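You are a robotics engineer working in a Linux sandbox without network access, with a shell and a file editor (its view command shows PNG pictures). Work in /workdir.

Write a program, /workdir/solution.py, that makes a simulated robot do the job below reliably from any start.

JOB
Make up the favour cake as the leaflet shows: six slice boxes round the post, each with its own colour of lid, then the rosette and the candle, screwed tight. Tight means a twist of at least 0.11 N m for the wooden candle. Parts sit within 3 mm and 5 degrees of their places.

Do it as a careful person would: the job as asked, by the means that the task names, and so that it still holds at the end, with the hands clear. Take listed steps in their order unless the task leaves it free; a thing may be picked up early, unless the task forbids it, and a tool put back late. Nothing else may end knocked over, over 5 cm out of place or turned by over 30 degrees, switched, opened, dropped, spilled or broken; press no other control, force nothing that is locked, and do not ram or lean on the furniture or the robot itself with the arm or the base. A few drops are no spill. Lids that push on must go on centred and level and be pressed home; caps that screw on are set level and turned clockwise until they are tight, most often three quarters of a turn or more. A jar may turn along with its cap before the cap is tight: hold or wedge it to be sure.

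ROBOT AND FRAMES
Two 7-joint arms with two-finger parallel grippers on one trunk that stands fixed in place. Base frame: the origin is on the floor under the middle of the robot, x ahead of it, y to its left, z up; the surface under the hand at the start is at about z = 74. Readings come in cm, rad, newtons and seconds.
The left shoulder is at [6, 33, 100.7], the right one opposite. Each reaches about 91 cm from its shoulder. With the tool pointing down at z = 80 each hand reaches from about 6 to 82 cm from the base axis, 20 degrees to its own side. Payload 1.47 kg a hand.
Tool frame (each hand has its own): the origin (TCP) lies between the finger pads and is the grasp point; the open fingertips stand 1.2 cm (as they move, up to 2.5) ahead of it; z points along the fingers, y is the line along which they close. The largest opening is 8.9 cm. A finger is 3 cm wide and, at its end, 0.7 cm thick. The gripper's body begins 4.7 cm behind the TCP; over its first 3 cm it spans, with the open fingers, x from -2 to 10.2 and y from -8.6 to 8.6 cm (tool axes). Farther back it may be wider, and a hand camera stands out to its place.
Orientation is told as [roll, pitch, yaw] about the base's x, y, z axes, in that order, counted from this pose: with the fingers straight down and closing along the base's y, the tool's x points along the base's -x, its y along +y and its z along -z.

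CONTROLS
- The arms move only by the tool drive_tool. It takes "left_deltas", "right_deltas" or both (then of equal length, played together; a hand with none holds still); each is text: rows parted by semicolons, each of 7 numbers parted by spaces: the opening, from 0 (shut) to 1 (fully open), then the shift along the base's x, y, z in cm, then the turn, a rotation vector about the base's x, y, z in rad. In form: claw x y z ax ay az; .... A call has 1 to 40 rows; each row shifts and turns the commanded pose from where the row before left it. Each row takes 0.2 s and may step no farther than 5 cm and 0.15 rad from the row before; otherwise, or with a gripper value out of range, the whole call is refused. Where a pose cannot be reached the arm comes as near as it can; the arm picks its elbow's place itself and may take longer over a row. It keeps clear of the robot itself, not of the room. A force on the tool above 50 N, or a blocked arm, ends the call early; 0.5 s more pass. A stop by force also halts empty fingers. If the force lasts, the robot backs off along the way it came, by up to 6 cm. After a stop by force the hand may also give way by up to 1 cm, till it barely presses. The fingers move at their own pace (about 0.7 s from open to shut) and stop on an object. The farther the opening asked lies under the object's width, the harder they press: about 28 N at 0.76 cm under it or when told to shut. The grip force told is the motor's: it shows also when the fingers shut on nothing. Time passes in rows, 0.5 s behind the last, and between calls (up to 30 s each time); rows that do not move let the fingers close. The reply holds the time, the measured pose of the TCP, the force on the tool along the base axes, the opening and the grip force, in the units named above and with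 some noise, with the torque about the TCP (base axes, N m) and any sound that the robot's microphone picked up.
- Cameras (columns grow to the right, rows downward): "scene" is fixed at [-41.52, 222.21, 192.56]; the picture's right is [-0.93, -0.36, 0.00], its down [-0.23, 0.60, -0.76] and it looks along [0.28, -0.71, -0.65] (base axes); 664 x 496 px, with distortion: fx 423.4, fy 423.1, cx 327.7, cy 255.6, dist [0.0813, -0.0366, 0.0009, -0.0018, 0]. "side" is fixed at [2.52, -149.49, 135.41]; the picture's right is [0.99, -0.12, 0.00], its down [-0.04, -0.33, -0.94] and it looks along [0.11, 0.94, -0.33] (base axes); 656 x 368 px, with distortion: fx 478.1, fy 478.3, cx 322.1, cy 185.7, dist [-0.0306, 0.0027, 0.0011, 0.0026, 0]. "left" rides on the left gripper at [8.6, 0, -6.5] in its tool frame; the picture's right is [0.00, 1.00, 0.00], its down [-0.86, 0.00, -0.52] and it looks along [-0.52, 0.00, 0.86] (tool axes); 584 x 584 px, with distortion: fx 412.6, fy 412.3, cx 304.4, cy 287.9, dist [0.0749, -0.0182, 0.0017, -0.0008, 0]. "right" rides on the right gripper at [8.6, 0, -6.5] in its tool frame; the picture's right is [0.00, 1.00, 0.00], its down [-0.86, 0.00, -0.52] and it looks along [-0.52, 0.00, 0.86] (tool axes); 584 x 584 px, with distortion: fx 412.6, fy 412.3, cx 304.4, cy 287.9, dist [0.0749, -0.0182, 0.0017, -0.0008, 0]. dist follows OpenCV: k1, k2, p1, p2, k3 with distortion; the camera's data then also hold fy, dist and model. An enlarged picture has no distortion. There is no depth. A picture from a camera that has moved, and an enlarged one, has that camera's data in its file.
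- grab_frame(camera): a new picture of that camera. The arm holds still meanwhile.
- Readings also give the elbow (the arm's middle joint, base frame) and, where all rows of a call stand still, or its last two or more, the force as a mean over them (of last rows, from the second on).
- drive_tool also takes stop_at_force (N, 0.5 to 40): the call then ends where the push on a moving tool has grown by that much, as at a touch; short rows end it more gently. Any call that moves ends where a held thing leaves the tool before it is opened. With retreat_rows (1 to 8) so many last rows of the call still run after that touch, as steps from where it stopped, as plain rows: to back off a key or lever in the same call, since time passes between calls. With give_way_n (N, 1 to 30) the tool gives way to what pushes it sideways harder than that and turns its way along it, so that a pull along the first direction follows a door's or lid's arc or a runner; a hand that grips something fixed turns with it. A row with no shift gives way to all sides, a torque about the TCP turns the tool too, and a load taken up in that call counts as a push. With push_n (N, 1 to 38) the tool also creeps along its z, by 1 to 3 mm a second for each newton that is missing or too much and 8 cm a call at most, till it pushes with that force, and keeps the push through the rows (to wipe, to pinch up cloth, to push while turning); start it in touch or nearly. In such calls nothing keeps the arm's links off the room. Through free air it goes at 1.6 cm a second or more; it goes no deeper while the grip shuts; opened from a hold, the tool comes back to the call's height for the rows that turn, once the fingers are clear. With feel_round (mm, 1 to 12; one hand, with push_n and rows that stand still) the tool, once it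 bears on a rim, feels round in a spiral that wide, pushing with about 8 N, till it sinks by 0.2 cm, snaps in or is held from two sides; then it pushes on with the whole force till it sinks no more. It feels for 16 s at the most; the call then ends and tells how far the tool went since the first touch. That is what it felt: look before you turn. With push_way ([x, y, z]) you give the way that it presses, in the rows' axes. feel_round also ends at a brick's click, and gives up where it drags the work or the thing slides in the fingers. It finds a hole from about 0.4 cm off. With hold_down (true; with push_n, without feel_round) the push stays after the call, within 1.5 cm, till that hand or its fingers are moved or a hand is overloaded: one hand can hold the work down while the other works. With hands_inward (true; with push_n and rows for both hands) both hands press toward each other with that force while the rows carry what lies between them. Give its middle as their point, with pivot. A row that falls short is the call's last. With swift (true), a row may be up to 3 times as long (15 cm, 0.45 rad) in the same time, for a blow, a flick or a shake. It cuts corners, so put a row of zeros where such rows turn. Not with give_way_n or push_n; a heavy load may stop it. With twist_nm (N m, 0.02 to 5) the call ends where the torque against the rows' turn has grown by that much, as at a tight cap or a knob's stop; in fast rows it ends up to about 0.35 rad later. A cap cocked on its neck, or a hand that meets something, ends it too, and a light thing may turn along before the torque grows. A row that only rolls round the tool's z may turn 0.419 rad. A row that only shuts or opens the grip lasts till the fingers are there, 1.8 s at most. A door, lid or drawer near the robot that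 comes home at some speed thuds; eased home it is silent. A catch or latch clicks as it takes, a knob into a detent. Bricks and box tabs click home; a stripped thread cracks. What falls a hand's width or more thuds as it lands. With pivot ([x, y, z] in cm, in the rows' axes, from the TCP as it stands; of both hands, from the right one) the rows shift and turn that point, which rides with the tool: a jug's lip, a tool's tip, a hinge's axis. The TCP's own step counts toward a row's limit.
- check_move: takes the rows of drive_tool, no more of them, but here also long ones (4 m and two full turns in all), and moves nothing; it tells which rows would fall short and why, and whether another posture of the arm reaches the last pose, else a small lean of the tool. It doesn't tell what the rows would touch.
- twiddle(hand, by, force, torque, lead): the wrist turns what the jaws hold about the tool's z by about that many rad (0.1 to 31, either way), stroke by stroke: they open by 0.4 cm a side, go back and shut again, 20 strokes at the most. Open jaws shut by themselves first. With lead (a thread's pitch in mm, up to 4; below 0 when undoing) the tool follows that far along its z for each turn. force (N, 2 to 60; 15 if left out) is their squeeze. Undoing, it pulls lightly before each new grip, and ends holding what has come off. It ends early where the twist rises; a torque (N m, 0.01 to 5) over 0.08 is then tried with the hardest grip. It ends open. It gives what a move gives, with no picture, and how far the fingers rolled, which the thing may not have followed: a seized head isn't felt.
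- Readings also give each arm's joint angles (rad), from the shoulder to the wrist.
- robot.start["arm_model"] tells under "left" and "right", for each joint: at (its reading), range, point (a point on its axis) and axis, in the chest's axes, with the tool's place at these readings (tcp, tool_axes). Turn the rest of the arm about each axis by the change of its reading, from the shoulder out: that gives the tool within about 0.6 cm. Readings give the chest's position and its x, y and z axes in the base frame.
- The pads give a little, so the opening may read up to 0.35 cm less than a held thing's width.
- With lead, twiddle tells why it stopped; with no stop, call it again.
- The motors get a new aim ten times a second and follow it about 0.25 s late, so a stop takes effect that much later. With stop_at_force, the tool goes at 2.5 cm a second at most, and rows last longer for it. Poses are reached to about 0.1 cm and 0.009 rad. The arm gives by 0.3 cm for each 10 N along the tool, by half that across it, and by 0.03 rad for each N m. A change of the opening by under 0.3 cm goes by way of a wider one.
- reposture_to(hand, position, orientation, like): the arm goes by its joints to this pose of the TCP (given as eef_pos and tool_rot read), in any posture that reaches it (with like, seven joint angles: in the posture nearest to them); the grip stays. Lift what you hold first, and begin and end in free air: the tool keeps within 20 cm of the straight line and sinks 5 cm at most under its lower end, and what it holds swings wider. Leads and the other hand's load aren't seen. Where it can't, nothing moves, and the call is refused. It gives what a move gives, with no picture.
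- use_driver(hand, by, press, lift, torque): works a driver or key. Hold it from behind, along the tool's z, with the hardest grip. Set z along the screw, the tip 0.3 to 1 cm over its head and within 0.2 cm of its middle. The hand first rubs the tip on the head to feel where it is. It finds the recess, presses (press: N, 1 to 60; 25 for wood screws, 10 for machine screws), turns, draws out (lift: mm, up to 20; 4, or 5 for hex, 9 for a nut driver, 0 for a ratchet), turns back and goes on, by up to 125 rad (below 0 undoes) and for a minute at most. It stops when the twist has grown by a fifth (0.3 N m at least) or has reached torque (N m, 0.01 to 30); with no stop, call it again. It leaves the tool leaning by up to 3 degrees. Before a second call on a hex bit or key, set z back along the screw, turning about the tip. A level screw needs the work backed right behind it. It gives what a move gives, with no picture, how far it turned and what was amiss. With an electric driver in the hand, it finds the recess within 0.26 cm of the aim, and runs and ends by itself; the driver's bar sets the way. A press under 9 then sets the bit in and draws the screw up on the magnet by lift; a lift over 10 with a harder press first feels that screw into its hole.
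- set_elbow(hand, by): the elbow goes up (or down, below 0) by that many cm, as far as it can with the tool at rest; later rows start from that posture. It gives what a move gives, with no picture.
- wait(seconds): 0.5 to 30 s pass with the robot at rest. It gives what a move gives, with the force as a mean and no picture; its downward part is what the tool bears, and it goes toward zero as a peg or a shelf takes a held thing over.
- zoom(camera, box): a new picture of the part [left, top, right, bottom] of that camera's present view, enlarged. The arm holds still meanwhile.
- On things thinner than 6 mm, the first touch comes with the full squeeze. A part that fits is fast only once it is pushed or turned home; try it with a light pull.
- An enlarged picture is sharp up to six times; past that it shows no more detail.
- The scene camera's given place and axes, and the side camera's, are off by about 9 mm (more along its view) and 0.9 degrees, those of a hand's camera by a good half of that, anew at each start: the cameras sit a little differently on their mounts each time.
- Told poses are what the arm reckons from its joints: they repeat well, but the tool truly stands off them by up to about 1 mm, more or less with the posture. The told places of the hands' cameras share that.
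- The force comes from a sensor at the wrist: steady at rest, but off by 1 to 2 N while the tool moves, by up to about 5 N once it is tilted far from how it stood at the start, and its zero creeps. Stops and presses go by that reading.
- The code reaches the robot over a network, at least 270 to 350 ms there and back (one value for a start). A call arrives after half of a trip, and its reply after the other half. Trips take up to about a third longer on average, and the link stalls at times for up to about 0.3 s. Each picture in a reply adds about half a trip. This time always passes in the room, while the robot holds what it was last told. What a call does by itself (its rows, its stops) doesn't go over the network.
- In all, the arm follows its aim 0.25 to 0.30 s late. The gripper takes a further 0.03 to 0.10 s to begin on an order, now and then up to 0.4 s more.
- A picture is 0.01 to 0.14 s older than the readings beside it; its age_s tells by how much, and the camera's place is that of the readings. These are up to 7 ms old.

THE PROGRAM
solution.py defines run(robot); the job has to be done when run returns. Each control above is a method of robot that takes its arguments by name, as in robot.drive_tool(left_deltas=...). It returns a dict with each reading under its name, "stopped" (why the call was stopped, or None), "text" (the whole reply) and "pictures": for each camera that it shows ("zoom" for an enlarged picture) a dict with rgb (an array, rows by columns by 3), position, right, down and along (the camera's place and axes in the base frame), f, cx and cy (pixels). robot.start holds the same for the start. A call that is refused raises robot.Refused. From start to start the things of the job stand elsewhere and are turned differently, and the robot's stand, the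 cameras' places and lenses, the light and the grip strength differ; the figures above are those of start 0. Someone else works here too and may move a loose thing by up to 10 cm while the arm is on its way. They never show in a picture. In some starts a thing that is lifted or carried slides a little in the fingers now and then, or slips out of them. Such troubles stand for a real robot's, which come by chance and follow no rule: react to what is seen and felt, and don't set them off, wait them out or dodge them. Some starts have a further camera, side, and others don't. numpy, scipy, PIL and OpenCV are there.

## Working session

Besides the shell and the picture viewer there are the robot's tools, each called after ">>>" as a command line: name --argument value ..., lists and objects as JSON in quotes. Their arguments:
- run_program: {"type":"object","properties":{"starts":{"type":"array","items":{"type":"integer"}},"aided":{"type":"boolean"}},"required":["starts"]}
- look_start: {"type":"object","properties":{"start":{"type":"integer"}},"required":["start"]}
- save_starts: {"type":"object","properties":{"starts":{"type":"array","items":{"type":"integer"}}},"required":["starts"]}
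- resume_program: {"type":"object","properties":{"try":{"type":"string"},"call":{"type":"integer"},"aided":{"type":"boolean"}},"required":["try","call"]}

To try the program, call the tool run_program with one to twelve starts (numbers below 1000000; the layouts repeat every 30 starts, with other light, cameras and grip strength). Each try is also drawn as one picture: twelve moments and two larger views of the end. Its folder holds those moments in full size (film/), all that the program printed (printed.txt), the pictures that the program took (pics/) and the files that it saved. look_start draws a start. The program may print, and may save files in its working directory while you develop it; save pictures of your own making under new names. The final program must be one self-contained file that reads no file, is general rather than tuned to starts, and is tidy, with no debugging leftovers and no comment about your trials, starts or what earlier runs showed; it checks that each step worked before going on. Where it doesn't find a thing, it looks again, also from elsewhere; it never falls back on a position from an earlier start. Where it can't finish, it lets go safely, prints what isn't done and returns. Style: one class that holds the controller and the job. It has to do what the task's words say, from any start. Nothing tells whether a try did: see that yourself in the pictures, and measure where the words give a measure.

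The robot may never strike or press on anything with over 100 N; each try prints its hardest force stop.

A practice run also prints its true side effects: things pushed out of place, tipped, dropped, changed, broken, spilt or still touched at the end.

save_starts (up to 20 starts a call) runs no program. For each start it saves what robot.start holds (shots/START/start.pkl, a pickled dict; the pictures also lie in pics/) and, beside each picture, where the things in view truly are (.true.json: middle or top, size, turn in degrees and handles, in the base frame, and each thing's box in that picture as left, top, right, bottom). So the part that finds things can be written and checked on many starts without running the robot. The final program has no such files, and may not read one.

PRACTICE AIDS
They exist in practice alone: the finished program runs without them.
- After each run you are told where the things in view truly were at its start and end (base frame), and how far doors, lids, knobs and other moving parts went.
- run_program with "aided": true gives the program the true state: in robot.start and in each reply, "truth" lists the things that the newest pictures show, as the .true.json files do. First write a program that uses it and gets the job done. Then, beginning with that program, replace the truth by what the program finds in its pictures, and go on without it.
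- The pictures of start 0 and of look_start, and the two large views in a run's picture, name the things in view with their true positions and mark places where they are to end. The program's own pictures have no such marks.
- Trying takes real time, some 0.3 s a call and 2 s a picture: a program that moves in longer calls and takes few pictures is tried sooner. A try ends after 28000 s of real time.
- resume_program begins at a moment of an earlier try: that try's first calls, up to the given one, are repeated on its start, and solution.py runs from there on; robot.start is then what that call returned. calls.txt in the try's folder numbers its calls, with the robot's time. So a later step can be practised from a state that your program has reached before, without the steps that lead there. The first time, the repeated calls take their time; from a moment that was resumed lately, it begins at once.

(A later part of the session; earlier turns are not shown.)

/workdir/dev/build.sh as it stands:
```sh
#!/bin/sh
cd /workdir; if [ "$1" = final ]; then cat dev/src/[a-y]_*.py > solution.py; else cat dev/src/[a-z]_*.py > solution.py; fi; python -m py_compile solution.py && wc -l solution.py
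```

```bash
cd /workdir && grep -v '^   ' runs/023_start8/log.txt | cut -c1-220 | tail -70; cat dev/tally.py
```

```text
 633.2 c324 GET_TO_KNOW_THE_TABLE missing [] n=1 cpu 0.0
 633.2 c324 SNAP 0 the candle
 633.2 c324 PLAN_STOPOVER [ 65. -21.  74.] cpu 0.5
 636.2 c325 drive r 7  [62.45, -17.95, 83.74] F [0.7, -0.2, 0.4] Tz 0.05 yaw -2.789 ff 0.1 w 4.0 q [0.4, 0.4, -0.3, 0.6]  
 636.2 c326 look #0 pick right
 638.4 c327 drive r 3  [64.91, -17.03, 80.83] F [0.8, -0.5, 0.4] Tz 0.07 yaw -2.787 ff 0.0 w 4.0 q [0.4, 0.6, -0.3, 0.6]  
 641.6 c328 drive r 12 {'stop_at_force': 4.0} [68.13, -15.78, 77.1] F [0.8, 0.1, 0.7] Tz 0.02 yaw -2.786 ff 0.0 w 4.0 q [0.4, 0.7, -0.3, 0.6]  
 643.3 c329 drive r 2  [68.13, -15.79, 77.13] F [0.6, -0.3, 0.7] Tz 0.05 yaw -2.796 ff 24.5 w 1.96 q [0.4, 0.7, -0.3, 0.6]  
 644.9 c330 drive r 4  [68.01, -15.89, 79.58] F [0.2, 0.3, 0.3] Tz -0.01 yaw -2.785 ff 24.0 w 1.96 q [0.3, 0.7, -0.2, 0.6]  
 644.9 c331 look #1 pick right
 644.9 c331 PICK None candle right lean 48 cost 11.2 -> True cpu 0.6
 651.1 c332 drive r 23  [65.82, -23.07, 80.31] F [1.1, -0.2, 0.7] Tz 0.12 yaw 1.892 ff 23.9 w 1.96 q [-0.6, 1.2, 0.9, 1.2]  
 651.1 c333 look #2 put_down right
 655.0 c334 drive r 11 {'stop_at_force': 3.0} [65.74, -23.02, 77.69] F [0.3, 0.4, 1.5] Tz 0.05 yaw 1.894 ff 24.5 w 1.96 q [-0.6, 1.2, 0.8, 1.2] STOP stopped in row 11 (right hand): the force on the tool changed by as muc
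 655.0 c334 MISS [0.06 0.09 0.3 ] 0.005
 656.4 c335 drive r 2  [65.74, -23.03, 77.69] F [0.8, -0.2, 0.6] Tz 0.09 yaw 1.894 ff 0.0 w 3.96 q [-0.6, 1.2, 0.8, 1.2]  
 658.4 c336 drive r 6  [67.85, -29.36, 83.72] F [0.3, 0.0, 1.0] Tz 0.05 yaw 1.892 ff 0.0 w 3.96 q [-0.6, 1.2, 0.8, 1.2]  
 658.4 c336 PUT_DOWN -> True missing [] cpu 0.4
 658.4 c336 SNAP 1 the candle
 661.2 c337 drive r 9  [65.06, -20.98, 87.34] F [0.6, 0.1, 0.5] Tz 0.01 yaw 2.149 ff 0.2 w 3.96 q [-0.3, 0.6, 0.7, 1.5]  
 661.2 c338 look #3 pick right
 663.5 c339 drive r 4  [65.09, -21.07, 83.24] F [0.3, -0.3, 0.5] Tz 0.01 yaw 2.14 ff 0.0 w 3.96 q [-0.3, 0.7, 0.6, 1.5]  
 666.5 c340 drive r 11 {'stop_at_force': 4.0} [65.04, -20.95, 78.23] F [0.1, -0.2, 0.4] Tz 0.02 yaw 2.14 ff 0.1 w 3.96 q [-0.3, 0.8, 0.6, 1.5]  
 668.2 c341 drive r 2  [65.04, -20.95, 78.25] F [0.2, -0.2, 0.8] Tz 0.01 yaw 2.14 ff 24.2 w 2.0 q [-0.3, 0.8, 0.6, 1.5]  
 669.9 c342 drive r 4  [65.2, -21.08, 80.83] F [0.9, -0.3, 0.6] Tz 0.01 yaw 2.131 ff 24.3 w 2.0 q [-0.3, 0.7, 0.6, 1.5]  
 669.9 c343 look #4 pick right
 669.9 c343 PICK None candle right lean 0 cost 1.3 -> True cpu 0.5
 673.5 c344 drive r 10  [54.82, -5.73, 88.56] F [0.4, -0.1, 0.3] Tz 0.01 yaw 1.805 ff 23.5 w 2.0 q [-0.1, 0.5, 0.7, 2.1]  
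 674.7 c345 drive r 2  [54.98, -5.81, 88.51] F [0.3, -0.1, 0.8] Tz 0.01 yaw 1.796 ff 24.7 w 2.0 q [-0.1, 0.5, 0.7, 2.1]  
 674.7 c346 look #5 line_up right
 677.5 c347 drive r 5 {'stop_at_force': 4.0} [54.9, -5.81, 86.95] F [0.9, -0.1, 1.0] Tz 0.01 yaw 1.796 ff 23.8 w 2.0 q [-0.1, 0.5, 0.7, 2.1]  
 677.5 c348 look #6 line_up right
 680.7 c349 drive r 6 {'stop_at_force': 3.5} [54.92, -5.82, 86.07] F [0.3, -0.3, 1.1] Tz 0.0 yaw 1.796 ff 24.3 w 2.0 q [-0.1, 0.5, 0.7, 2.1] STOP stopped in row 6 (right hand): the force on the tool changed by as much as
 680.7 c349 MISS [0.02 0.   0.11] 0.002
 680.7 c350 look #7 insert right
 680.7 c350 INSERT -> True missing [] cpu 1.6
 683.1 c351 drive r 2  [54.93, -5.82, 86.07] F [0.3, 0.0, 0.9] Tz 0.0 yaw 1.796 ff 0.1 w 3.96 q [-0.1, 0.5, 0.7, 2.1]  
 685.1 c352 drive r 6  [55.0, -5.9, 95.11] F [0.6, 0.0, 0.7] Tz 0.0 yaw 1.796 ff 0.0 w 3.96 q [-0.1, 0.4, 0.7, 2.0]  
 685.1 c353 look #8 views_of right
 685.1 c353 SETTLE the candle True off [0.013 0.    0.   ] [woode err [ 0.09 -0.08  0.  ] yaw 0.0 tilt 0.0/0] cpu 0.4
 685.1 c353 SNAP 2 screw
 689.0 c354 drive r 11  [55.02, -5.85, 95.05] F [0.3, -0.2, 0.7] Tz 0.01 yaw 3.115 ff 0.1 w 3.96 q [-0.3, 0.5, 1.0, 0.8]  
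 689.0 c355 look #9 take_candle right
 691.2 c356 drive r 3  [54.86, -5.89, 92.59] F [0.8, 0.1, 0.5] Tz 0.0 yaw 3.114 ff 0.0 w 3.96 q [-0.3, 0.5, 1.0, 0.8]  
 694.8 c357 drive r 14 {'stop_at_force': 4.0} [55.03, -5.92, 86.11] F [0.6, -0.6, 0.8] Tz 0.01 yaw 3.124 ff 0.0 w 3.96 q [-0.3, 0.6, 0.9, 0.9]  
 696.5 c358 drive r 2  [55.03, -5.89, 86.14] F [1.0, 0.5, 1.2] Tz 0.01 yaw 3.124 ff 23.9 w 1.96 q [-0.3, 0.6, 0.9, 0.9]  
 696.5 c358 TAKE_CANDLE -> True missing [] cpu 0.3
 744.1 c359 TWIDDLE {'hand': 'right', 'by': 12, 'force': 15, 'torque': 0.07, 'lead': 1.25} [54.97, -5.88, 85.95] [-0.005, 0.0, -2.602] None ['chest position: [0.01, -0.01, 100.69]', 'chest axes: [[1.0, 0.0, 0.0], [0.0, 1
 783.8 c360 TWIDDLE {'hand': 'right', 'by': 12, 'force': 15, 'torque': 0.07, 'lead': 1.25} [54.9, -5.9, 85.75] [-0.001, -0.011, 1.096] None ['chest position: [0.01, -0.01, 100.69]', 'chest axes: [[1.0, 0.0, 0.0], [0.0, 1
 831.1 c361 TWIDDLE {'hand': 'right', 'by': 12, 'force': 15, 'torque': 0.07, 'lead': 1.25} [54.82, -5.94, 85.52] [-0.009, -0.007, 1.66] None ['chest position: [0.01, -0.01, 100.69]', 'chest axes: [[1.0, 0.0, 0.0], [0.0, 
 852.1 c362 TWIDDLE {'hand': 'right', 'by': 12, 'force': 15, 'torque': 0.07, 'lead': 1.25} [54.86, -5.93, 85.49] [-0.005, 0.01, -2.88] 'the twist at the wrist rose to the torque asked for' ['chest axes: [[1.0, 0.0, 0.0],
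 852.1 c362 RUN_DOWN -> True missing [] cpu 0.2
 853.5 c363 drive r 2  [54.86, -5.93, 85.49] F [0.5, -0.2, 0.6] Tz 0.01 yaw -2.88 ff 0.2 w 3.96 q [0.4, 0.4, 0.1, 0.3]  
 855.1 c364 drive r 4  [55.06, -5.89, 85.55] F [0.6, -0.2, 0.7] Tz 0.0 yaw 3.13 ff 0.0 w 3.96 q [0.5, 0.4, 0.0, 0.5]  
 856.8 c365 drive r 2  [55.05, -5.92, 85.54] F [-0.4, -1.2, 0.7] Tz 0.03 yaw 3.13 ff 23.5 w 2.0 q [0.5, 0.4, 0.0, 0.5]  
 858.4 c366 drive r 4 {'push_n': 10} [55.07, -5.91, 85.53] F [-4.1, -3.3, 10.6] Tz 0.02 yaw 3.13 ff 24.3 w 2.0 q [0.5, 0.4, 0.0, 0.5]  
 866.4 c367 drive r 40 {'push_n': 10, 'twist_nm': 0.15} [55.13, -5.91, 85.51] F [0.6, -0.8, 1.0] Tz -0.09 yaw 2.58 ff 24.0 w 1.96 q [0.6, 0.4, -0.1, 1.0] STOP stopped in row 20 (right hand): the torque grew by the amount
 866.4 c367 TIGHTEN -> True missing [] cpu 0.0
 868.0 c368 drive r 2  [55.13, -5.91, 85.51] F [0.9, 0.0, 0.8] Tz 0.0 yaw 2.582 ff 0.2 w 3.96 q [0.6, 0.4, -0.1, 1.0]  
 870.1 c369 drive r 6  [55.12, -5.95, 94.97] F [0.6, -0.5, 0.5] Tz 0.01 yaw 2.582 ff 0.0 w 3.96 q [0.6, 0.3, -0.1, 1.1]  
 870.1 c370 look #10 views_of right
 870.1 c370 SCREW_CANDLE -> None missing [] cpu 1.1
 870.1 c371 look #11 views_of right
 870.1 c371 INSPECT -> None missing [] cpu 1.1
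 876.6 c372 drive r 12  [44.12, -53.93, 100.02] F [0.5, -0.1, 0.5] Tz 0.0 yaw 2.641 ff 0.2 w 8.88 q [0.1, -0.2, -0.5, 0.1]  
 878.6 c373 drive r 2  [43.88, -54.1, 100.0] F [0.5, -0.5, 0.2] Tz -0.01 yaw 2.635 ff 0.0 w 8.88 q [0.1, -0.2, -0.5, 0.1]  
 879.8 c374 drive r 2  [44.02, -53.92, 100.03] F [0.4, -0.5, 0.8] Tz 0.0 yaw 2.634 ff 0.0 w 8.88 q [0.1, -0.2, -0.5, 0.1]  
import sys,re,glob
for d in sorted(glob.glob('/workdir/runs/%s_*'%sys.argv[1])):
    t=open(d+'/log.txt').read().split('\n'); print('==',d.split('/')[-1],open(d+'/printed.txt').read().strip()[-300:].replace('\n',' | '))
    for l in t:
        if re.search(r'-> False|SETTLE .* False|SEARCH|GET_RID|STOPOVER|FIND_CAKE|out of reach|sound|hear|left the tool|leaves',l) or 'STOP' in l and 'by as much as was asked' not in l and 'torque grew' not in l: print('  ',l[:int(sys.argv[2]) if len(sys.argv)>2 else 150])
```

View /workdir/runs/023_start8/film.png

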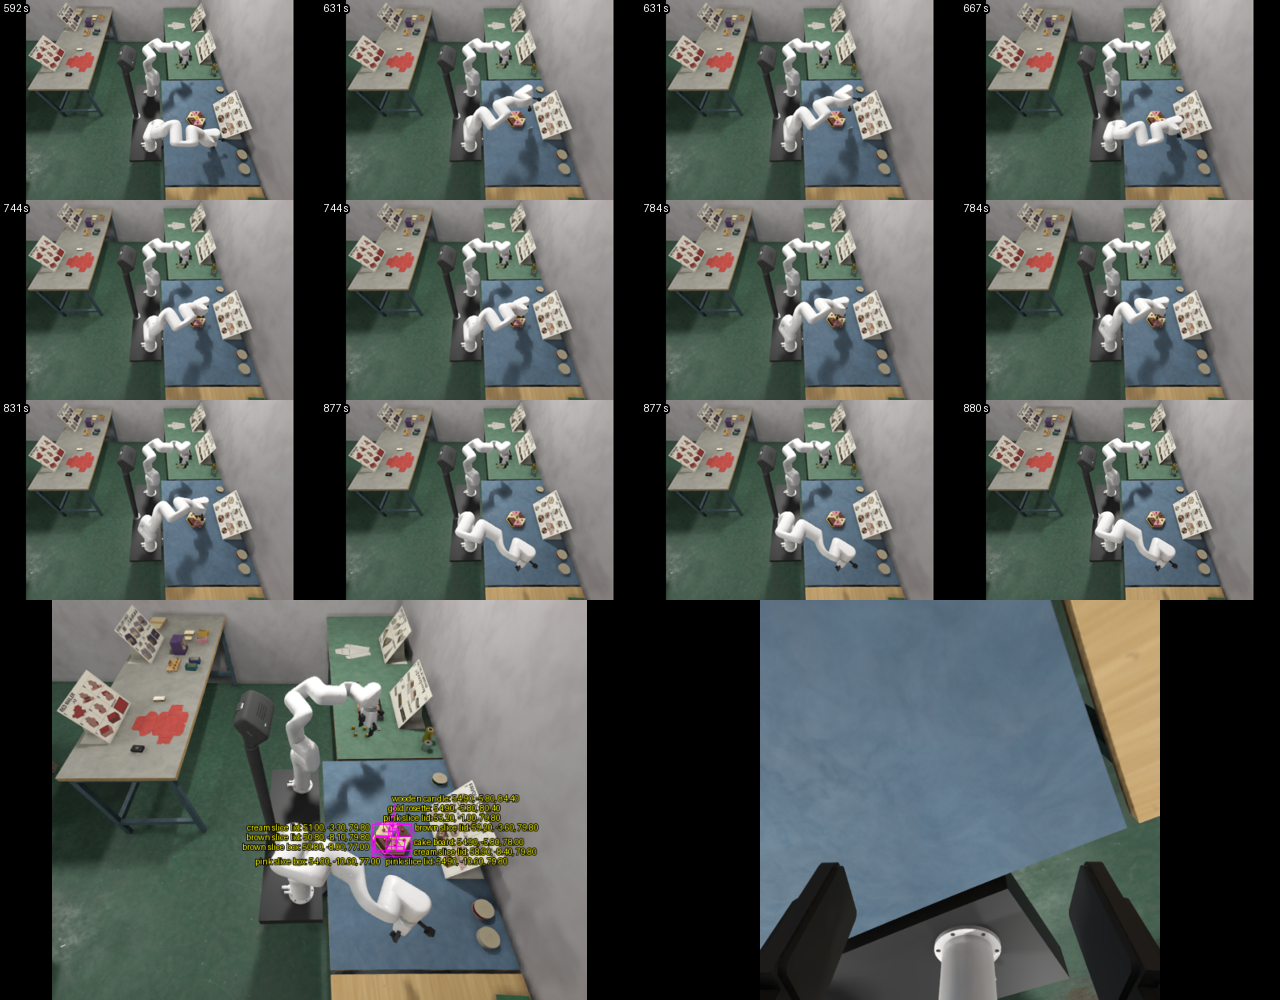

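```bash
cd /workdir && sh dev/build.sh && rm -rf dev/src_v23 && cp -r dev/src dev/src_v23
```

```text
1601 solution.py
```

>>> run_program --starts '[21,22,23,24,25,26,27,28,29,30,31,32]'

```text
start 21: the program ran to its end; ended at 871 s after 369 calls; force stops 0; side effects: none; picture: runs/024_start21/film.png
truly, at the start (base frame, cm): cake board middle [62.0, -4.7, 78.0], turned -94.0 degrees; pink slice box middle [77.7, -36.1, 76.2], turned 128.0 degrees; pink slice lid middle [66.1, 10.7, 75.6], turned 94.0 degrees; cream slice box middle [55.6, -49.2, 76.2], turned -143.0 degrees; cream slice lid middle [62.5, 23.6, 75.6], turned 76.0 degrees; brown slice box middle [84.0, 23.0, 76.2], turned -47.0 degrees; brown slice lid middle [31.5, 27.3, 75.6], turned 22.0 degrees; pink slice box middle [39.9, -17.5, 76.2], turned -35.0 degrees; pink slice lid middle [70.9, -55.1, 75.6], turned 131.0 degrees; cream slice box middle [70.7, -21.7, 76.2], turned -6.0 degrees; cream slice lid middle [53.1, -26.3, 75.6], turned -154.0 degrees; brown slice box middle [54.5, 42.3, 76.2], turned -140.0 degrees; brown slice lid middle [46.7, 14.0, 75.6], turned -17.0 degrees; gold rosette middle [68.6, 33.6, 74.7], turned 140.0 degrees; wooden candle middle [63.9, -24.7, 77.3], turned 33.0 degrees; leaflet middle [87.9, -6.5, 87.3], turned -90.0 degrees
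truly, at the end (base frame, cm): cake board middle [62.2, -4.7, 78.0], turned -95.0 degrees; pink slice box middle [62.7, 0.1, 77.0], turned 85.0 degrees; pink slice lid middle [62.7, 0.1, 79.8], turned 85.0 degrees; cream slice box middle [58.4, -2.0, 77.0], turned 145.0 degrees; cream slice lid middle [58.4, -2.0, 79.8], turned 144.0 degrees; brown slice box middle [57.9, -6.7, 77.0], turned -155.0 degrees; brown slice lid middle [58.0, -6.7, 79.8], turned -155.0 degrees; pink slice box middle [61.8, -9.4, 77.0], turned -95.0 degrees; pink slice lid middle [61.9, -9.4, 79.8], turned -95.0 degrees; cream slice box middle [66.2, -7.4, 77.0], turned -35.0 degrees; cream slice lid middle [66.2, -7.4, 79.8], turned -35.0 degrees; brown slice box middle [66.5, -2.7, 77.0], turned 25.0 degrees; brown slice lid middle [66.6, -2.7, 79.8], turned 25.0 degrees; gold rosette middle [62.3, -4.7, 80.4], turned 147.0 degrees; wooden candle middle [62.2, -4.7, 84.4], turned 16.0 degrees; number ten box middle [50.5, -88.5, 76.5], turned -82.0 degrees
The cake is made up.
871.2 END cpu 76 [1, 1, 1, 1, 1, 2, 1, 1, 2, 1, 1, 1, 1, 2] [1, 1, 1, 1, 1, 1, 1, 1, 1, 1, 1, 1, 1, 1] True

start 22: the program ran to its end; ended at 835 s after 342 calls; force stops 0; side effects: none; picture: runs/024_start22/film.png
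truly, at the start (base frame, cm): cake board middle [62.8, -4.7, 78.0], turned -90.0 degrees; pink slice box middle [45.7, -9.6, 76.2], turned 6.0 degrees; pink slice lid middle [65.6, 10.9, 75.6], turned -2.0 degrees; cream slice box middle [47.8, -48.9, 76.2], turned -125.0 degrees; cream slice lid middle [54.7, 24.2, 75.6], turned 178.0 degrees; brown slice box middle [70.3, 22.9, 76.2], turned 178.0 degrees; brown slice lid middle [69.8, 36.4, 75.6], turned -121.0 degrees; pink slice box middle [70.8, -44.6, 76.2], turned -120.0 degrees; pink slice lid middle [81.3, -58.6, 75.6], turned 25.0 degrees; cream slice box middle [69.8, -19.4, 76.2], turned -95.0 degrees; cream slice lid middle [44.6, -29.2, 75.6], turned -37.0 degrees; brown slice box middle [46.1, 12.4, 76.2], turned 10.0 degrees; brown slice lid middle [82.7, 26.5, 75.6], turned 3.0 degrees; gold rosette middle [77.0, 9.0, 74.7], turned 13.0 degrees; wooden candle middle [68.3, -33.8, 77.3], turned -4.0 degrees
truly, at the end (base frame, cm): cake board middle [62.9, -4.7, 78.0], turned -91.0 degrees; pink slice box middle [62.8, -9.5, 77.0], turned -91.0 degrees; pink slice lid middle [62.8, -9.4, 79.8], turned -91.0 degrees; cream slice box middle [58.8, -2.3, 77.0], turned 149.0 degrees; cream slice lid middle [58.8, -2.3, 79.8], turned 149.0 degrees; brown slice box middle [58.7, -7.1, 77.0], turned -151.0 degrees; brown slice lid middle [67.0, -2.4, 79.8], turned 30.0 degrees; pink slice box middle [63.0, 0.1, 77.0], turned 89.0 degrees; pink slice lid middle [63.0, 0.1, 79.8], turned 89.0 degrees; cream slice box middle [66.9, -7.1, 77.0], turned -30.0 degrees; cream slice lid middle [66.9, -7.1, 79.8], turned -30.0 degrees; brown slice box middle [67.0, -2.4, 77.0], turned 30.0 degrees; brown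 slice lid middle [58.8, -7.1, 79.8], turned -150.0 degrees; gold rosette middle [62.8, -4.8, 80.4], turned 2.0 degrees; wooden candle middle [62.9, -4.7, 84.4], turned -18.0 degrees; number ten box middle [55.5, -88.5, 76.5], turned -82.0 degrees
The cake is made up.
834.9 END cpu 65 [2, 1, 1, 1, 1, 1, 1, 1, 1, 2, 1, 1, 1, 2] [1, 1, 1, 1, 1, 1, 1, 1, 1, 1, 1, 1, 1, 1] True

start 23: the program ran to its end; ended at 903 s after 387 calls; force stops 0; side effects: none; picture: runs/024_start23/film.png
truly, at the start (base frame, cm): cake board middle [60.1, -10.5, 78.0], turned -86.0 degrees; pink slice box middle [45.9, -47.2, 76.2], turned 171.0 degrees; pink slice lid middle [68.5, 30.8, 75.6], turned 51.0 degrees; cream slice box middle [68.5, -61.6, 76.2], turned 84.0 degrees; cream slice lid middle [56.3, 21.1, 75.6], turned -160.0 degrees; brown slice box middle [85.4, 19.8, 76.2], turned 166.0 degrees; brown slice lid middle [53.2, 34.4, 75.6], turned 125.0 degrees; pink slice box middle [51.5, -35.1, 76.2], turned 175.0 degrees; pink slice lid middle [67.0, -42.8, 75.6], turned -122.0 degrees; cream slice box middle [75.1, -29.2, 76.2], turned -26.0 degrees; cream slice lid middle [82.1, -48.4, 75.6], turned 144.0 degrees; brown slice box middle [39.6, -1.5, 76.2], turned 84.0 degrees; brown slice lid middle [50.4, 6.5, 75.6], turned 178.0 degrees; gold rosette middle [76.2, 10.6, 74.7], turned -172.0 degrees; wooden candle middle [80.0, -1.7, 77.3], turned 138.0 degrees
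truly, at the end (base frame, cm): cake board middle [60.4, -10.3, 78.0], turned -88.0 degrees; pink slice box middle [60.3, -5.5, 77.0], turned 92.0 degrees; pink slice lid middle [60.3, -5.5, 79.8], turned 92.0 degrees; cream slice box middle [56.2, -8.1, 77.0], turned 151.0 degrees; cream slice lid middle [64.7, -12.5, 79.8], turned -28.0 degrees; brown slice box middle [56.4, -12.8, 77.0], turned -148.0 degrees; brown slice lid middle [56.4, -12.8, 79.8], turned -148.0 degrees; pink slice box middle [60.6, -15.0, 77.0], turned -88.0 degrees; pink slice lid middle [60.6, -15.0, 79.8], turned -88.0 degrees; cream slice box middle [64.6, -12.5, 77.0], turned -28.0 degrees; cream slice lid middle [56.3, -8.0, 79.8], turned 151.0 degrees; brown slice box middle [64.5, -7.8, 77.0], turned 32.0 degrees; brown slice lid middle [64.6, -7.8, 79.8], turned 31.0 degrees; gold rosette middle [60.5, -10.3, 80.4], turned -177.0 degrees; wooden candle middle [60.4, -10.3, 84.4], turned 126.0 degrees
The cake is made up.
902.7 END cpu 73 [1, 1, 2, 1, 2, 2, 1, 1, 1, 1, 1, 1, 1, 3] [1, 1, 1, 1, 1, 1, 1, 1, 1, 1, 1, 1, 1, 1] True

start 24: the program ran to its end; ended at 832 s after 343 calls; force stops 0; side effects: none; picture: runs/024_start24/film.png
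truly, at the start (base frame, cm): cake board middle [44.8, -1.7, 78.0], turned -88.0 degrees; pink slice box middle [81.6, -35.5, 76.2], turned 111.0 degrees; pink slice lid middle [70.0, 5.3, 75.6], turned -134.0 degrees; cream slice box middle [47.4, -48.3, 76.2], turned 44.0 degrees; cream slice lid middle [41.1, 29.0, 75.6], turned 63.0 degrees; brown slice box middle [69.4, 19.5, 76.2], turned 19.0 degrees; brown slice lid middle [81.9, 26.3, 75.6], turned 7.0 degrees; pink slice box middle [52.2, -18.3, 76.2], turned -48.0 degrees; pink slice lid middle [63.7, -32.8, 75.6], turned 159.0 degrees; cream slice box middle [74.4, -46.3, 76.2], turned 101.0 degrees; cream slice lid middle [44.8, -31.7, 75.6], turned -165.0 degrees; brown slice box middle [59.5, 41.5, 76.2], turned -165.0 degrees; brown slice lid middle [56.8, 16.0, 75.6], turned -16.0 degrees; gold rosette middle [69.7, -10.7, 74.7], turned 82.0 degrees; wooden candle middle [70.9, -21.1, 77.3], turned 152.0 degrees
truly, at the end (base frame, cm): cake board middle [44.8, -1.8, 78.0], turned -89.0 degrees; pink slice box middle [44.8, 2.9, 77.0], turned 91.0 degrees; pink slice lid middle [44.7, 2.9, 79.8], turned 91.0 degrees; cream slice box middle [49.0, -4.1, 77.0], turned -29.0 degrees; cream slice lid middle [49.0, -4.2, 79.8], turned -29.0 degrees; brown slice box middle [48.9, 0.6, 77.0], turned 31.0 degrees; brown slice lid middle [40.8, -4.3, 79.8], turned -149.0 degrees; pink slice box middle [44.9, -6.6, 77.0], turned -89.0 degrees; pink slice lid middle [44.9, -6.6, 79.8], turned -89.0 degrees; cream slice box middle [40.7, 0.4, 77.0], turned 151.0 degrees; cream slice lid middle [40.8, 0.5, 79.8], turned 151.0 degrees; brown slice box middle [40.8, -4.3, 77.0], turned -149.0 degrees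; brown slice lid middle [48.9, 0.7, 79.8], turned 31.0 degrees; gold rosette middle [44.8, -1.8, 80.4], turned 93.0 degrees; wooden candle middle [44.8, -1.8, 84.4], turned 139.0 degrees; number ten box middle [55.5, -88.5, 76.5], turned -82.0 degrees
The cake is made up.
831.4 END cpu 68 [1, 1, 1, 1, 1, 1, 1, 1, 2, 1, 1, 1, 1, 2] [1, 1, 1, 1, 1, 1, 1, 1, 1, 1, 1, 1, 1, 1] True

start 25: the program ran to its end; ended at 826 s after 343 calls; force stops 0; side effects: none; picture: runs/024_start25/film.png
truly, at the start (base frame, cm): cake board middle [62.4, 3.9, 78.0], turned -93.0 degrees; pink slice box middle [60.0, -26.0, 76.2], turned 163.0 degrees; pink slice lid middle [60.6, 22.5, 75.6], turned -168.0 degrees; cream slice box middle [53.9, -45.9, 76.2], turned -65.0 degrees; cream slice lid middle [37.3, 39.7, 75.6], turned -1.0 degrees; brown slice box middle [55.3, 36.0, 76.2], turned -116.0 degrees; brown slice lid middle [73.0, 20.8, 75.6], turned 46.0 degrees; pink slice box middle [43.6, -8.5, 76.2], turned 72.0 degrees; pink slice lid middle [75.2, -42.1, 75.6], turned 150.0 degrees; cream slice box middle [77.2, -12.0, 76.2], turned -6.0 degrees; cream slice lid middle [38.2, -21.1, 75.6], turned -76.0 degrees; brown slice box middle [70.5, 47.2, 76.2], turned -62.0 degrees; brown slice lid middle [40.2, 9.1, 75.6], turned 61.0 degrees; gold rosette middle [78.2, 4.6, 74.7], turned 150.0 degrees; wooden candle middle [74.7, -28.7, 77.3], turned 160.0 degrees
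truly, at the end (base frame, cm): cake board middle [62.6, 4.1, 78.0], turned -97.0 degrees; pink slice box middle [63.2, 8.8, 77.0], turned 83.0 degrees; pink slice lid middle [62.0, -0.7, 79.8], turned -97.0 degrees; cream slice box middle [66.4, 1.2, 77.0], turned -37.0 degrees; cream slice lid middle [58.8, 6.9, 79.8], turned 143.0 degrees; brown slice box middle [66.9, 5.9, 77.0], turned 23.0 degrees; brown slice lid middle [58.3, 2.1, 79.8], turned -157.0 degrees; pink slice box middle [62.0, -0.6, 77.0], turned -97.0 degrees; pink slice lid middle [63.2, 8.8, 79.8], turned 83.0 degrees; cream slice box middle [58.8, 6.9, 77.0], turned 143.0 degrees; cream slice lid middle [66.4, 1.2, 79.8], turned -37.0 degrees; brown slice box middle [58.2, 2.2, 77.0], turned -157.0 degrees; brown slice lid middle [67.0, 5.9, 79.8], turned 23.0 degrees; gold rosette middle [62.6, 4.0, 80.4], turned 146.0 degrees; wooden candle middle [62.6, 4.1, 84.4], turned 153.0 degrees; number twelve box middle [64.5, -78.5, 76.5], turned 172.0 degrees
The cake is made up.
825.8 END cpu 70 [2, 1, 1, 1, 1, 1, 1, 1, 1, 1, 1, 1, 1, 2] [1, 1, 1, 1, 1, 1, 1, 1, 1, 1, 1, 1, 1, 1] True

start 26: the program ran to its end; ended at 848 s after 344 calls; force stops 0; side effects: none; picture: runs/024_start26/film.png
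truly, at the start (base frame, cm): cake board middle [49.1, 4.6, 78.0], turned -84.0 degrees; pink slice box middle [79.5, -32.6, 76.2], turned -154.0 degrees; pink slice lid middle [59.4, 22.3, 75.6], turned 84.0 degrees; cream slice box middle [55.1, -49.5, 76.2], turned -169.0 degrees; cream slice lid middle [38.9, 28.9, 75.6], turned 60.0 degrees; brown slice box middle [66.2, 8.7, 76.2], turned 180.0 degrees; brown slice lid middle [82.2, 37.1, 75.6], turned -90.0 degrees; pink slice box middle [60.5, -16.7, 76.2], turned 12.0 degrees; pink slice lid middle [62.9, -32.8, 75.6], turned 37.0 degrees; cream slice box middle [72.0, -16.3, 76.2], turned 98.0 degrees; cream slice lid middle [47.3, -16.3, 75.6], turned -103.0 degrees; brown slice box middle [62.1, 43.0, 76.2], turned 64.0 degrees; brown slice lid middle [74.8, 22.2, 75.6], turned 167.0 degrees; gold rosette middle [75.0, 0.6, 74.7], turned -12.0 degrees; wooden candle middle [67.7, -8.8, 77.3], turned 73.0 degrees
truly, at the end (base frame, cm): cake board middle [49.2, 4.6, 78.0], turned -86.0 degrees; pink slice box middle [48.9, 9.4, 77.0], turned 94.0 degrees; pink slice lid middle [49.5, -0.2, 79.8], turned -86.0 degrees; cream slice box middle [44.9, 6.6, 77.0], turned 154.0 degrees; cream slice lid middle [45.0, 6.7, 79.8], turned 154.0 degrees; brown slice box middle [53.2, 7.3, 77.0], turned 34.0 degrees; brown slice lid middle [45.3, 1.9, 79.8], turned -145.0 degrees; pink slice box middle [49.5, -0.1, 77.0], turned -86.0 degrees; pink slice lid middle [48.9, 9.4, 79.8], turned 94.0 degrees; cream slice box middle [53.5, 2.5, 77.0], turned -26.0 degrees; cream slice lid middle [53.5, 2.5, 79.8], turned -26.0 degrees; brown slice box middle [45.3, 1.9, 77.0], turned -146.0 degrees; brown slice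 lid middle [53.2, 7.2, 79.8], turned 34.0 degrees; gold rosette middle [49.2, 4.6, 80.4], turned -24.0 degrees; wooden candle middle [49.2, 4.6, 84.4], turned 61.0 degrees; number ten box middle [55.5, -78.5, 76.5], turned -82.0 degrees
The cake is made up.
848.2 END cpu 66 [1, 1, 1, 1, 1, 2, 1, 1, 1, 1, 1, 1, 1, 2] [1, 1, 1, 1, 1, 1, 1, 1, 1, 1, 1, 1, 1, 1] True

start 27: the program ran to its end; ended at 1791 s after 258 calls; force stops 0; side effects: none; picture: runs/024_start27/film.png
truly, at the start (base frame, cm): cake board middle [60.7, -6.3, 78.0], turned -92.0 degrees; pink slice box middle [64.3, -36.8, 76.2], turned -99.0 degrees; pink slice lid middle [68.5, 11.6, 75.6], turned -1.0 degrees; cream slice box middle [54.1, -55.1, 76.2], turned 167.0 degrees; cream slice lid middle [77.3, 24.9, 75.6], turned 167.0 degrees; brown slice box middle [49.0, 33.0, 76.2], turned 1.0 degrees; brown slice lid middle [72.0, 38.7, 75.6], turned 56.0 degrees; pink slice box middle [62.7, -24.9, 76.2], turned -141.0 degrees; pink slice lid middle [77.9, -54.7, 75.6], turned 66.0 degrees; cream slice box middle [76.9, -40.6, 76.2], turned 10.0 degrees; cream slice lid middle [41.2, -39.7, 75.6], turned 0.0 degrees; brown slice box middle [59.3, 37.0, 76.2], turned -6.0 degrees; brown slice lid middle [50.9, 17.1, 75.6], turned -176.0 degrees; gold rosette middle [76.8, 7.9, 74.7], turned -98.0 degrees; wooden candle middle [71.0, -24.9, 77.3], turned -89.0 degrees
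truly, at the end (base frame, cm): cake board middle [60.7, -6.2, 78.0], turned -92.0 degrees; pink slice box middle [60.8, -1.5, 77.0], turned 89.0 degrees; pink slice lid middle [68.5, 11.6, 75.6], turned -1.0 degrees; cream slice box middle [64.7, -8.7, 77.0], turned -31.0 degrees; cream slice lid middle [77.3, 24.9, 75.6], turned 167.0 degrees; brown slice box middle [64.9, -4.0, 77.0], turned 28.0 degrees; brown slice lid middle [72.0, 38.7, 75.6], turned 56.0 degrees; pink slice box middle [60.6, -11.0, 77.0], turned -92.0 degrees; pink slice lid middle [77.9, -54.7, 75.6], turned 66.0 degrees; cream slice box middle [77.1, -40.6, 76.2], turned 10.0 degrees; cream slice lid middle [41.2, -39.7, 75.6], turned 0.0 degrees; brown slice box middle [59.3, 37.0, 76.2], turned -6.0 degrees; brown slice lid middle [50.9, 17.1, 75.6], turned -176.0 degrees; gold rosette middle [76.8, 7.9, 74.7], turned -98.0 degrees; wooden candle middle [71.0, -24.9, 77.3], turned -89.0 degrees; number ten box middle [55.5, -88.5, 76.5], turned -82.0 degrees
Stopped: no part for the cream box of slice 5 is to be seen
Not done: the cream box of slice 5 is not in place; the brown box of slice 6 is not in place; the cream lid of slice 2 is not in place; the brown lid of slice 3 is not in place; the pink lid of slice 1 is not in place; the pink lid of slice 4 is not in place; the cream lid of slice 5 is not in place; the brown lid of slice 6 is not in place; the rosette is not in place; the candle is not in place; the candle is not screwed tight.
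1791.2 END cpu 1622 [1, 1, 1, 2, 8, 0, 0, 0, 0, 0, 0, 0, 0, 0] [1, 1, 1, 1, 0, 0, 0, 0, 0, 0, 0, 0, 0, 0] False

start 28: the program ran to its end; ended at 884 s after 372 calls; force stops 0; side effects: none; picture: runs/024_start28/film.png
truly, at the start (base frame, cm): cake board middle [57.5, 4.4, 78.0], turned -89.0 degrees; pink slice box middle [71.8, -29.5, 76.2], turned -142.0 degrees; pink slice lid middle [65.2, 22.4, 75.6], turned -158.0 degrees; cream slice box middle [40.1, -25.3, 76.2], turned 165.0 degrees; cream slice lid middle [52.8, 34.9, 75.6], turned 149.0 degrees; brown slice box middle [68.0, 33.6, 76.2], turned 94.0 degrees; brown slice lid middle [79.6, 40.9, 75.6], turned -81.0 degrees; pink slice box middle [47.8, -11.4, 76.2], turned 95.0 degrees; pink slice lid middle [70.1, -42.2, 75.6], turned -127.0 degrees; cream slice box middle [59.6, -15.0, 76.2], turned 166.0 degrees; cream slice lid middle [46.3, -43.3, 75.6], turned 74.0 degrees; brown slice box middle [43.0, 49.9, 76.2], turned -77.0 degrees; brown slice lid middle [49.3, 20.9, 75.6], turned -156.0 degrees; gold rosette middle [74.3, 18.1, 74.7], turned -93.0 degrees; wooden candle middle [52.1, -20.7, 77.3], turned -169.0 degrees
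truly, at the end (base frame, cm): cake board middle [57.5, 4.4, 78.0], turned -90.0 degrees; pink slice box middle [57.6, 9.2, 77.0], turned 90.0 degrees; pink slice lid middle [57.5, -0.3, 79.8], turned -90.0 degrees; cream slice box middle [53.4, 6.8, 77.0], turned 150.0 degrees; cream slice lid middle [61.6, 2.0, 79.8], turned -30.0 degrees; brown slice box middle [61.7, 6.7, 77.0], turned 29.0 degrees; brown slice lid middle [53.5, 2.0, 79.8], turned -150.0 degrees; pink slice box middle [57.5, -0.3, 77.0], turned -90.0 degrees; pink slice lid middle [57.6, 9.3, 79.8], turned 90.0 degrees; cream slice box middle [61.6, 2.0, 77.0], turned -30.0 degrees; cream slice lid middle [53.5, 6.9, 79.8], turned 150.0 degrees; brown slice box middle [53.4, 2.0, 77.0], turned -150.0 degrees; brown slice lid middle [61.7, 6.7, 79.8], turned 29.0 degrees; gold rosette middle [57.6, 4.4, 80.4], turned -89.0 degrees; wooden candle middle [57.5, 4.4, 84.4], turned 180.0 degrees; number ten box middle [50.5, -78.5, 76.5], turned -82.0 degrees
The cake is made up.
884.2 END cpu 84 [1, 1, 1, 1, 1, 2, 1, 1, 1, 3, 1, 1, 1, 2] [1, 1, 1, 1, 1, 1, 1, 1, 1, 1, 1, 1, 1, 1] True

start 29: the program ran to its end; ended at 804 s after 332 calls; force stops 0; side effects: none; picture: runs/024_start29/film.png
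truly, at the start (base frame, cm): cake board middle [60.6, -5.9, 78.0], turned -92.0 degrees; pink slice box middle [30.8, -25.8, 76.2], turned -61.0 degrees; pink slice lid middle [62.9, 11.2, 75.6], turned 4.0 degrees; cream slice box middle [44.5, -55.3, 76.2], turned 127.0 degrees; cream slice lid middle [49.4, 22.2, 75.6], turned -84.0 degrees; brown slice box middle [75.6, 25.9, 76.2], turned -145.0 degrees; brown slice lid middle [71.2, 39.4, 75.6], turned -137.0 degrees; pink slice box middle [39.6, -13.9, 76.2], turned 64.0 degrees; pink slice lid middle [72.2, -39.8, 75.6], turned -66.0 degrees; cream slice box middle [63.8, -22.8, 76.2], turned -172.0 degrees; cream slice lid middle [54.5, -37.7, 75.6], turned 147.0 degrees; brown slice box middle [34.7, 10.8, 76.2], turned 51.0 degrees; brown slice lid middle [51.2, 10.4, 75.6], turned -167.0 degrees; gold rosette middle [63.1, 20.7, 74.7], turned -78.0 degrees; wooden candle middle [71.2, -18.1, 77.3], turned -60.0 degrees
truly, at the end (base frame, cm): cake board middle [60.8, -5.7, 78.0], turned -94.0 degrees; pink slice box middle [60.4, -10.4, 77.0], turned -94.0 degrees; pink slice lid middle [61.3, -0.9, 79.8], turned 86.0 degrees; cream slice box middle [56.9, -2.9, 77.0], turned 145.0 degrees; cream slice lid middle [56.9, -3.0, 79.8], turned 146.0 degrees; brown slice box middle [56.5, -7.8, 77.0], turned -154.0 degrees; brown slice lid middle [56.5, -7.8, 79.8], turned -154.0 degrees; pink slice lid middle [60.5, -10.3, 79.8], turned -94.0 degrees; cream slice box middle [64.7, -8.3, 77.0], turned -34.0 degrees; cream slice lid middle [64.7, -8.3, 79.8], turned -34.0 degrees; brown slice box middle [65.1, -3.5, 77.0], turned 26.0 degrees; brown slice lid middle [65.2, -3.5, 79.8], turned 26.0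 degrees; gold rosette middle [60.8, -5.6, 80.4], turned -92.0 degrees; wooden candle middle [60.8, -5.7, 84.4], turned -80.0 degrees; number ten box middle [50.5, -88.5, 76.5], turned -82.0 degrees; number twelve box middle [59.5, -88.5, 76.5], turned 172.0 degrees
The cake is made up.
804.0 END cpu 74 [1, 1, 1, 1, 1, 1, 1, 1, 2, 1, 1, 1, 1, 2] [1, 1, 1, 1, 1, 1, 1, 1, 1, 1, 1, 1, 1, 1] True

start 30: the program ran to its end; ended at 819 s after 340 calls; force stops 0; side effects: none; picture: runs/024_start30/film.png
truly, at the start (base frame, cm): cake board middle [45.7, -13.1, 78.0], turned -35.0 degrees; pink slice box middle [64.9, -38.5, 76.2], turned -86.0 degrees; pink slice lid middle [62.1, 9.8, 75.6], turned -160.0 degrees; cream slice box middle [54.2, -47.9, 76.2], turned 0.0 degrees; cream slice lid middle [54.7, 27.1, 75.6], turned 141.0 degrees; brown slice box middle [67.2, 23.7, 76.2], turned -167.0 degrees; brown slice lid middle [72.4, 37.7, 75.6], turned 122.0 degrees; pink slice box middle [41.5, -35.9, 76.2], turned -19.0 degrees; pink slice lid middle [78.7, -36.0, 75.6], turned -161.0 degrees; cream slice box middle [69.8, -17.3, 76.2], turned -174.0 degrees; cream slice lid middle [64.6, -49.3, 75.6], turned 2.0 degrees; brown slice box middle [56.2, 44.0, 76.2], turned -37.0 degrees; brown slice lid middle [42.9, 8.5, 75.6], turned -86.0 degrees; gold rosette middle [73.1, 1.8, 74.7], turned -102.0 degrees; wooden candle middle [57.1, -36.2, 77.3], turned -76.0 degrees
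truly, at the end (base frame, cm): cake board middle [45.8, -13.1, 78.0], turned -36.0 degrees; pink slice box middle [46.4, -8.4, 77.0], turned 84.0 degrees; pink slice lid middle [45.2, -17.8, 79.8], turned -96.0 degrees; cream slice box middle [49.6, -15.9, 77.0], turned -37.0 degrees; cream slice lid middle [42.0, -10.3, 79.8], turned 143.0 degrees; brown slice box middle [50.2, -11.2, 77.0], turned 23.0 degrees; brown slice lid middle [41.5, -15.1, 79.8], turned -157.0 degrees; pink slice box middle [45.2, -17.8, 77.0], turned -96.0 degrees; pink slice lid middle [46.4, -8.4, 79.8], turned 83.0 degrees; cream slice box middle [42.0, -10.3, 77.0], turned 143.0 degrees; cream slice lid middle [49.6, -15.9, 79.8], turned -37.0 degrees; brown slice box middle [41.5, -15.0, 77.0], turned -156.0 degrees; brown slice lid middle [50.2, -11.2, 79.8], turned 23.0 degrees; gold rosette middle [45.8, -13.1, 80.4], turned -125.0 degrees; wooden candle middle [45.8, -13.1, 84.4], turned -106.0 degrees; number ten box middle [50.5, -88.5, 76.5], turned -82.0 degrees
The cake is made up.
818.4 END cpu 71 [2, 1, 1, 1, 1, 1, 1, 1, 1, 1, 1, 1, 2, 2] [1, 1, 1, 1, 1, 1, 1, 1, 1, 1, 1, 1, 1, 1] True

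start 31: the program ran to its end; ended at 867 s after 353 calls; force stops 0; side effects: none; picture: runs/024_start31/film.png
truly, at the start (base frame, cm): cake board middle [47.2, 3.2, 78.0], turned 1.0 degrees; pink slice box middle [66.2, -14.1, 76.2], turned -178.0 degrees; pink slice lid middle [60.6, 25.7, 75.6], turned -7.0 degrees; cream slice box middle [39.4, -32.8, 76.2], turned -33.0 degrees; cream slice lid middle [39.9, 37.9, 75.6], turned 70.0 degrees; brown slice box middle [66.0, 50.0, 76.2], turned 157.0 degrees; brown slice lid middle [45.5, 52.1, 75.6], turned 137.0 degrees; pink slice box middle [79.8, -25.2, 76.2], turned 150.0 degrees; pink slice lid middle [57.9, -34.0, 75.6], turned -14.0 degrees; cream slice box middle [28.6, -8.1, 76.2], turned -43.0 degrees; cream slice lid middle [54.5, -18.5, 75.6], turned 144.0 degrees; brown slice box middle [71.3, 38.4, 76.2], turned 87.0 degrees; brown slice lid middle [39.5, 24.7, 75.6], turned 37.0 degrees; gold rosette middle [66.8, 13.4, 74.7], turned 20.0 degrees; wooden candle middle [65.9, 0.3, 77.3], turned 180.0 degrees
truly, at the end (base frame, cm): cake board middle [47.2, 3.4, 78.0], turned 1.0 degrees; pink slice box middle [49.7, -0.8, 77.0], turned -59.0 degrees; pink slice lid middle [49.7, -0.8, 79.8], turned -60.0 degrees; cream slice box middle [42.5, 3.3, 77.0], turned -179.0 degrees; cream slice lid middle [52.0, 3.3, 79.8], turned 1.0 degrees; brown slice box middle [44.9, -0.8, 77.0], turned -120.0 degrees; brown slice lid middle [44.9, -0.8, 79.8], turned -120.0 degrees; pink slice box middle [44.8, 7.5, 77.0], turned 121.0 degrees; pink slice lid middle [44.8, 7.5, 79.8], turned 121.0 degrees; cream slice box middle [52.0, 3.4, 77.0], turned 1.0 degrees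; cream slice lid middle [42.5, 3.4, 79.8], turned -179.0 degrees; brown slice box middle [49.6, 7.5, 77.0], turned 61.0 degrees; brown slice lid middle [49.6, 7.4, 79.8], turned 61.0 degrees; gold rosette middle [47.2, 3.4, 80.4], turned 18.0 degrees; wooden candle middle [47.2, 3.4, 84.4], turned 149.0 degrees; number ten box middle [50.5, -73.5, 76.5], turned -82.0 degrees
The cake is made up.
866.5 END cpu 77 [1, 2, 1, 1, 1, 1, 1, 1, 1, 1, 1, 2, 1, 2] [1, 1, 1, 1, 1, 1, 1, 1, 1, 1, 1, 1, 1, 1] True

start 32: the program ran to its end; ended at 892 s after 373 calls; force stops 0; side effects: none; picture: runs/024_start32/film.png
truly, at the start (base frame, cm): cake board middle [63.0, -6.5, 78.0], turned -90.0 degrees; pink slice box middle [71.9, -26.8, 76.2], turned -166.0 degrees; pink slice lid middle [63.5, 11.8, 75.6], turned 4.0 degrees; cream slice box middle [76.2, -44.4, 76.2], turned -84.0 degrees; cream slice lid middle [47.0, 23.6, 75.6], turned -166.0 degrees; brown slice box middle [81.8, 25.5, 76.2], turned 27.0 degrees; brown slice lid middle [61.8, 34.7, 75.6], turned -167.0 degrees; pink slice box middle [50.5, -22.4, 76.2], turned -71.0 degrees; pink slice lid middle [43.3, -35.2, 75.6], turned -24.0 degrees; cream slice box middle [84.2, -34.5, 76.2], turned -105.0 degrees; cream slice lid middle [59.0, -34.3, 75.6], turned 179.0 degrees; brown slice box middle [44.6, 38.0, 76.2], turned 55.0 degrees; brown slice lid middle [38.5, -1.3, 75.6], turned -151.0 degrees; gold rosette middle [76.0, 8.5, 74.7], turned -6.0 degrees; wooden candle middle [64.8, -49.4, 77.3], turned -2.0 degrees
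truly, at the end (base frame, cm): cake board middle [63.1, -6.4, 78.0], turned -90.0 degrees; pink slice box middle [63.2, -1.6, 77.0], turned 89.0 degrees; pink slice lid middle [63.2, -1.6, 79.8], turned 89.0 degrees; cream slice box middle [67.2, -8.8, 77.0], turned -31.0 degrees; cream slice lid middle [59.0, -3.9, 79.8], turned 149.0 degrees; brown slice box middle [59.0, -8.7, 77.0], turned -151.0 degrees; brown slice lid middle [59.0, -8.7, 79.8], turned -151.0 degrees; pink slice box middle [63.1, -11.1, 77.0], turned -91.0 degrees; pink slice lid middle [63.1, -11.1, 79.8], turned -90.0 degrees; cream slice box middle [59.0, -3.9, 77.0], turned 149.0 degrees; cream slice lid middle [67.3, -8.7, 79.8], turned -31.0 degrees; brown slice box middle [67.3, -4.0, 77.0], turned 30.0 degrees; brown slice lid middle [67.3, -4.0, 79.8], turned 30.0 degrees; gold rosette middle [63.1, -6.3, 80.4], turned 1.0 degrees; wooden candle middle [63.1, -6.4, 84.4], turned -20.0 degrees; number ten box middle [55.5, -88.5, 76.5], turned -82.0 degrees
The cake is made up.
892.2 END cpu 74 [1, 1, 2, 1, 2, 2, 1, 1, 1, 1, 1, 1, 1, 2] [1, 1, 1, 1, 1, 1, 1, 1, 1, 1, 1, 1, 1, 1] True
```

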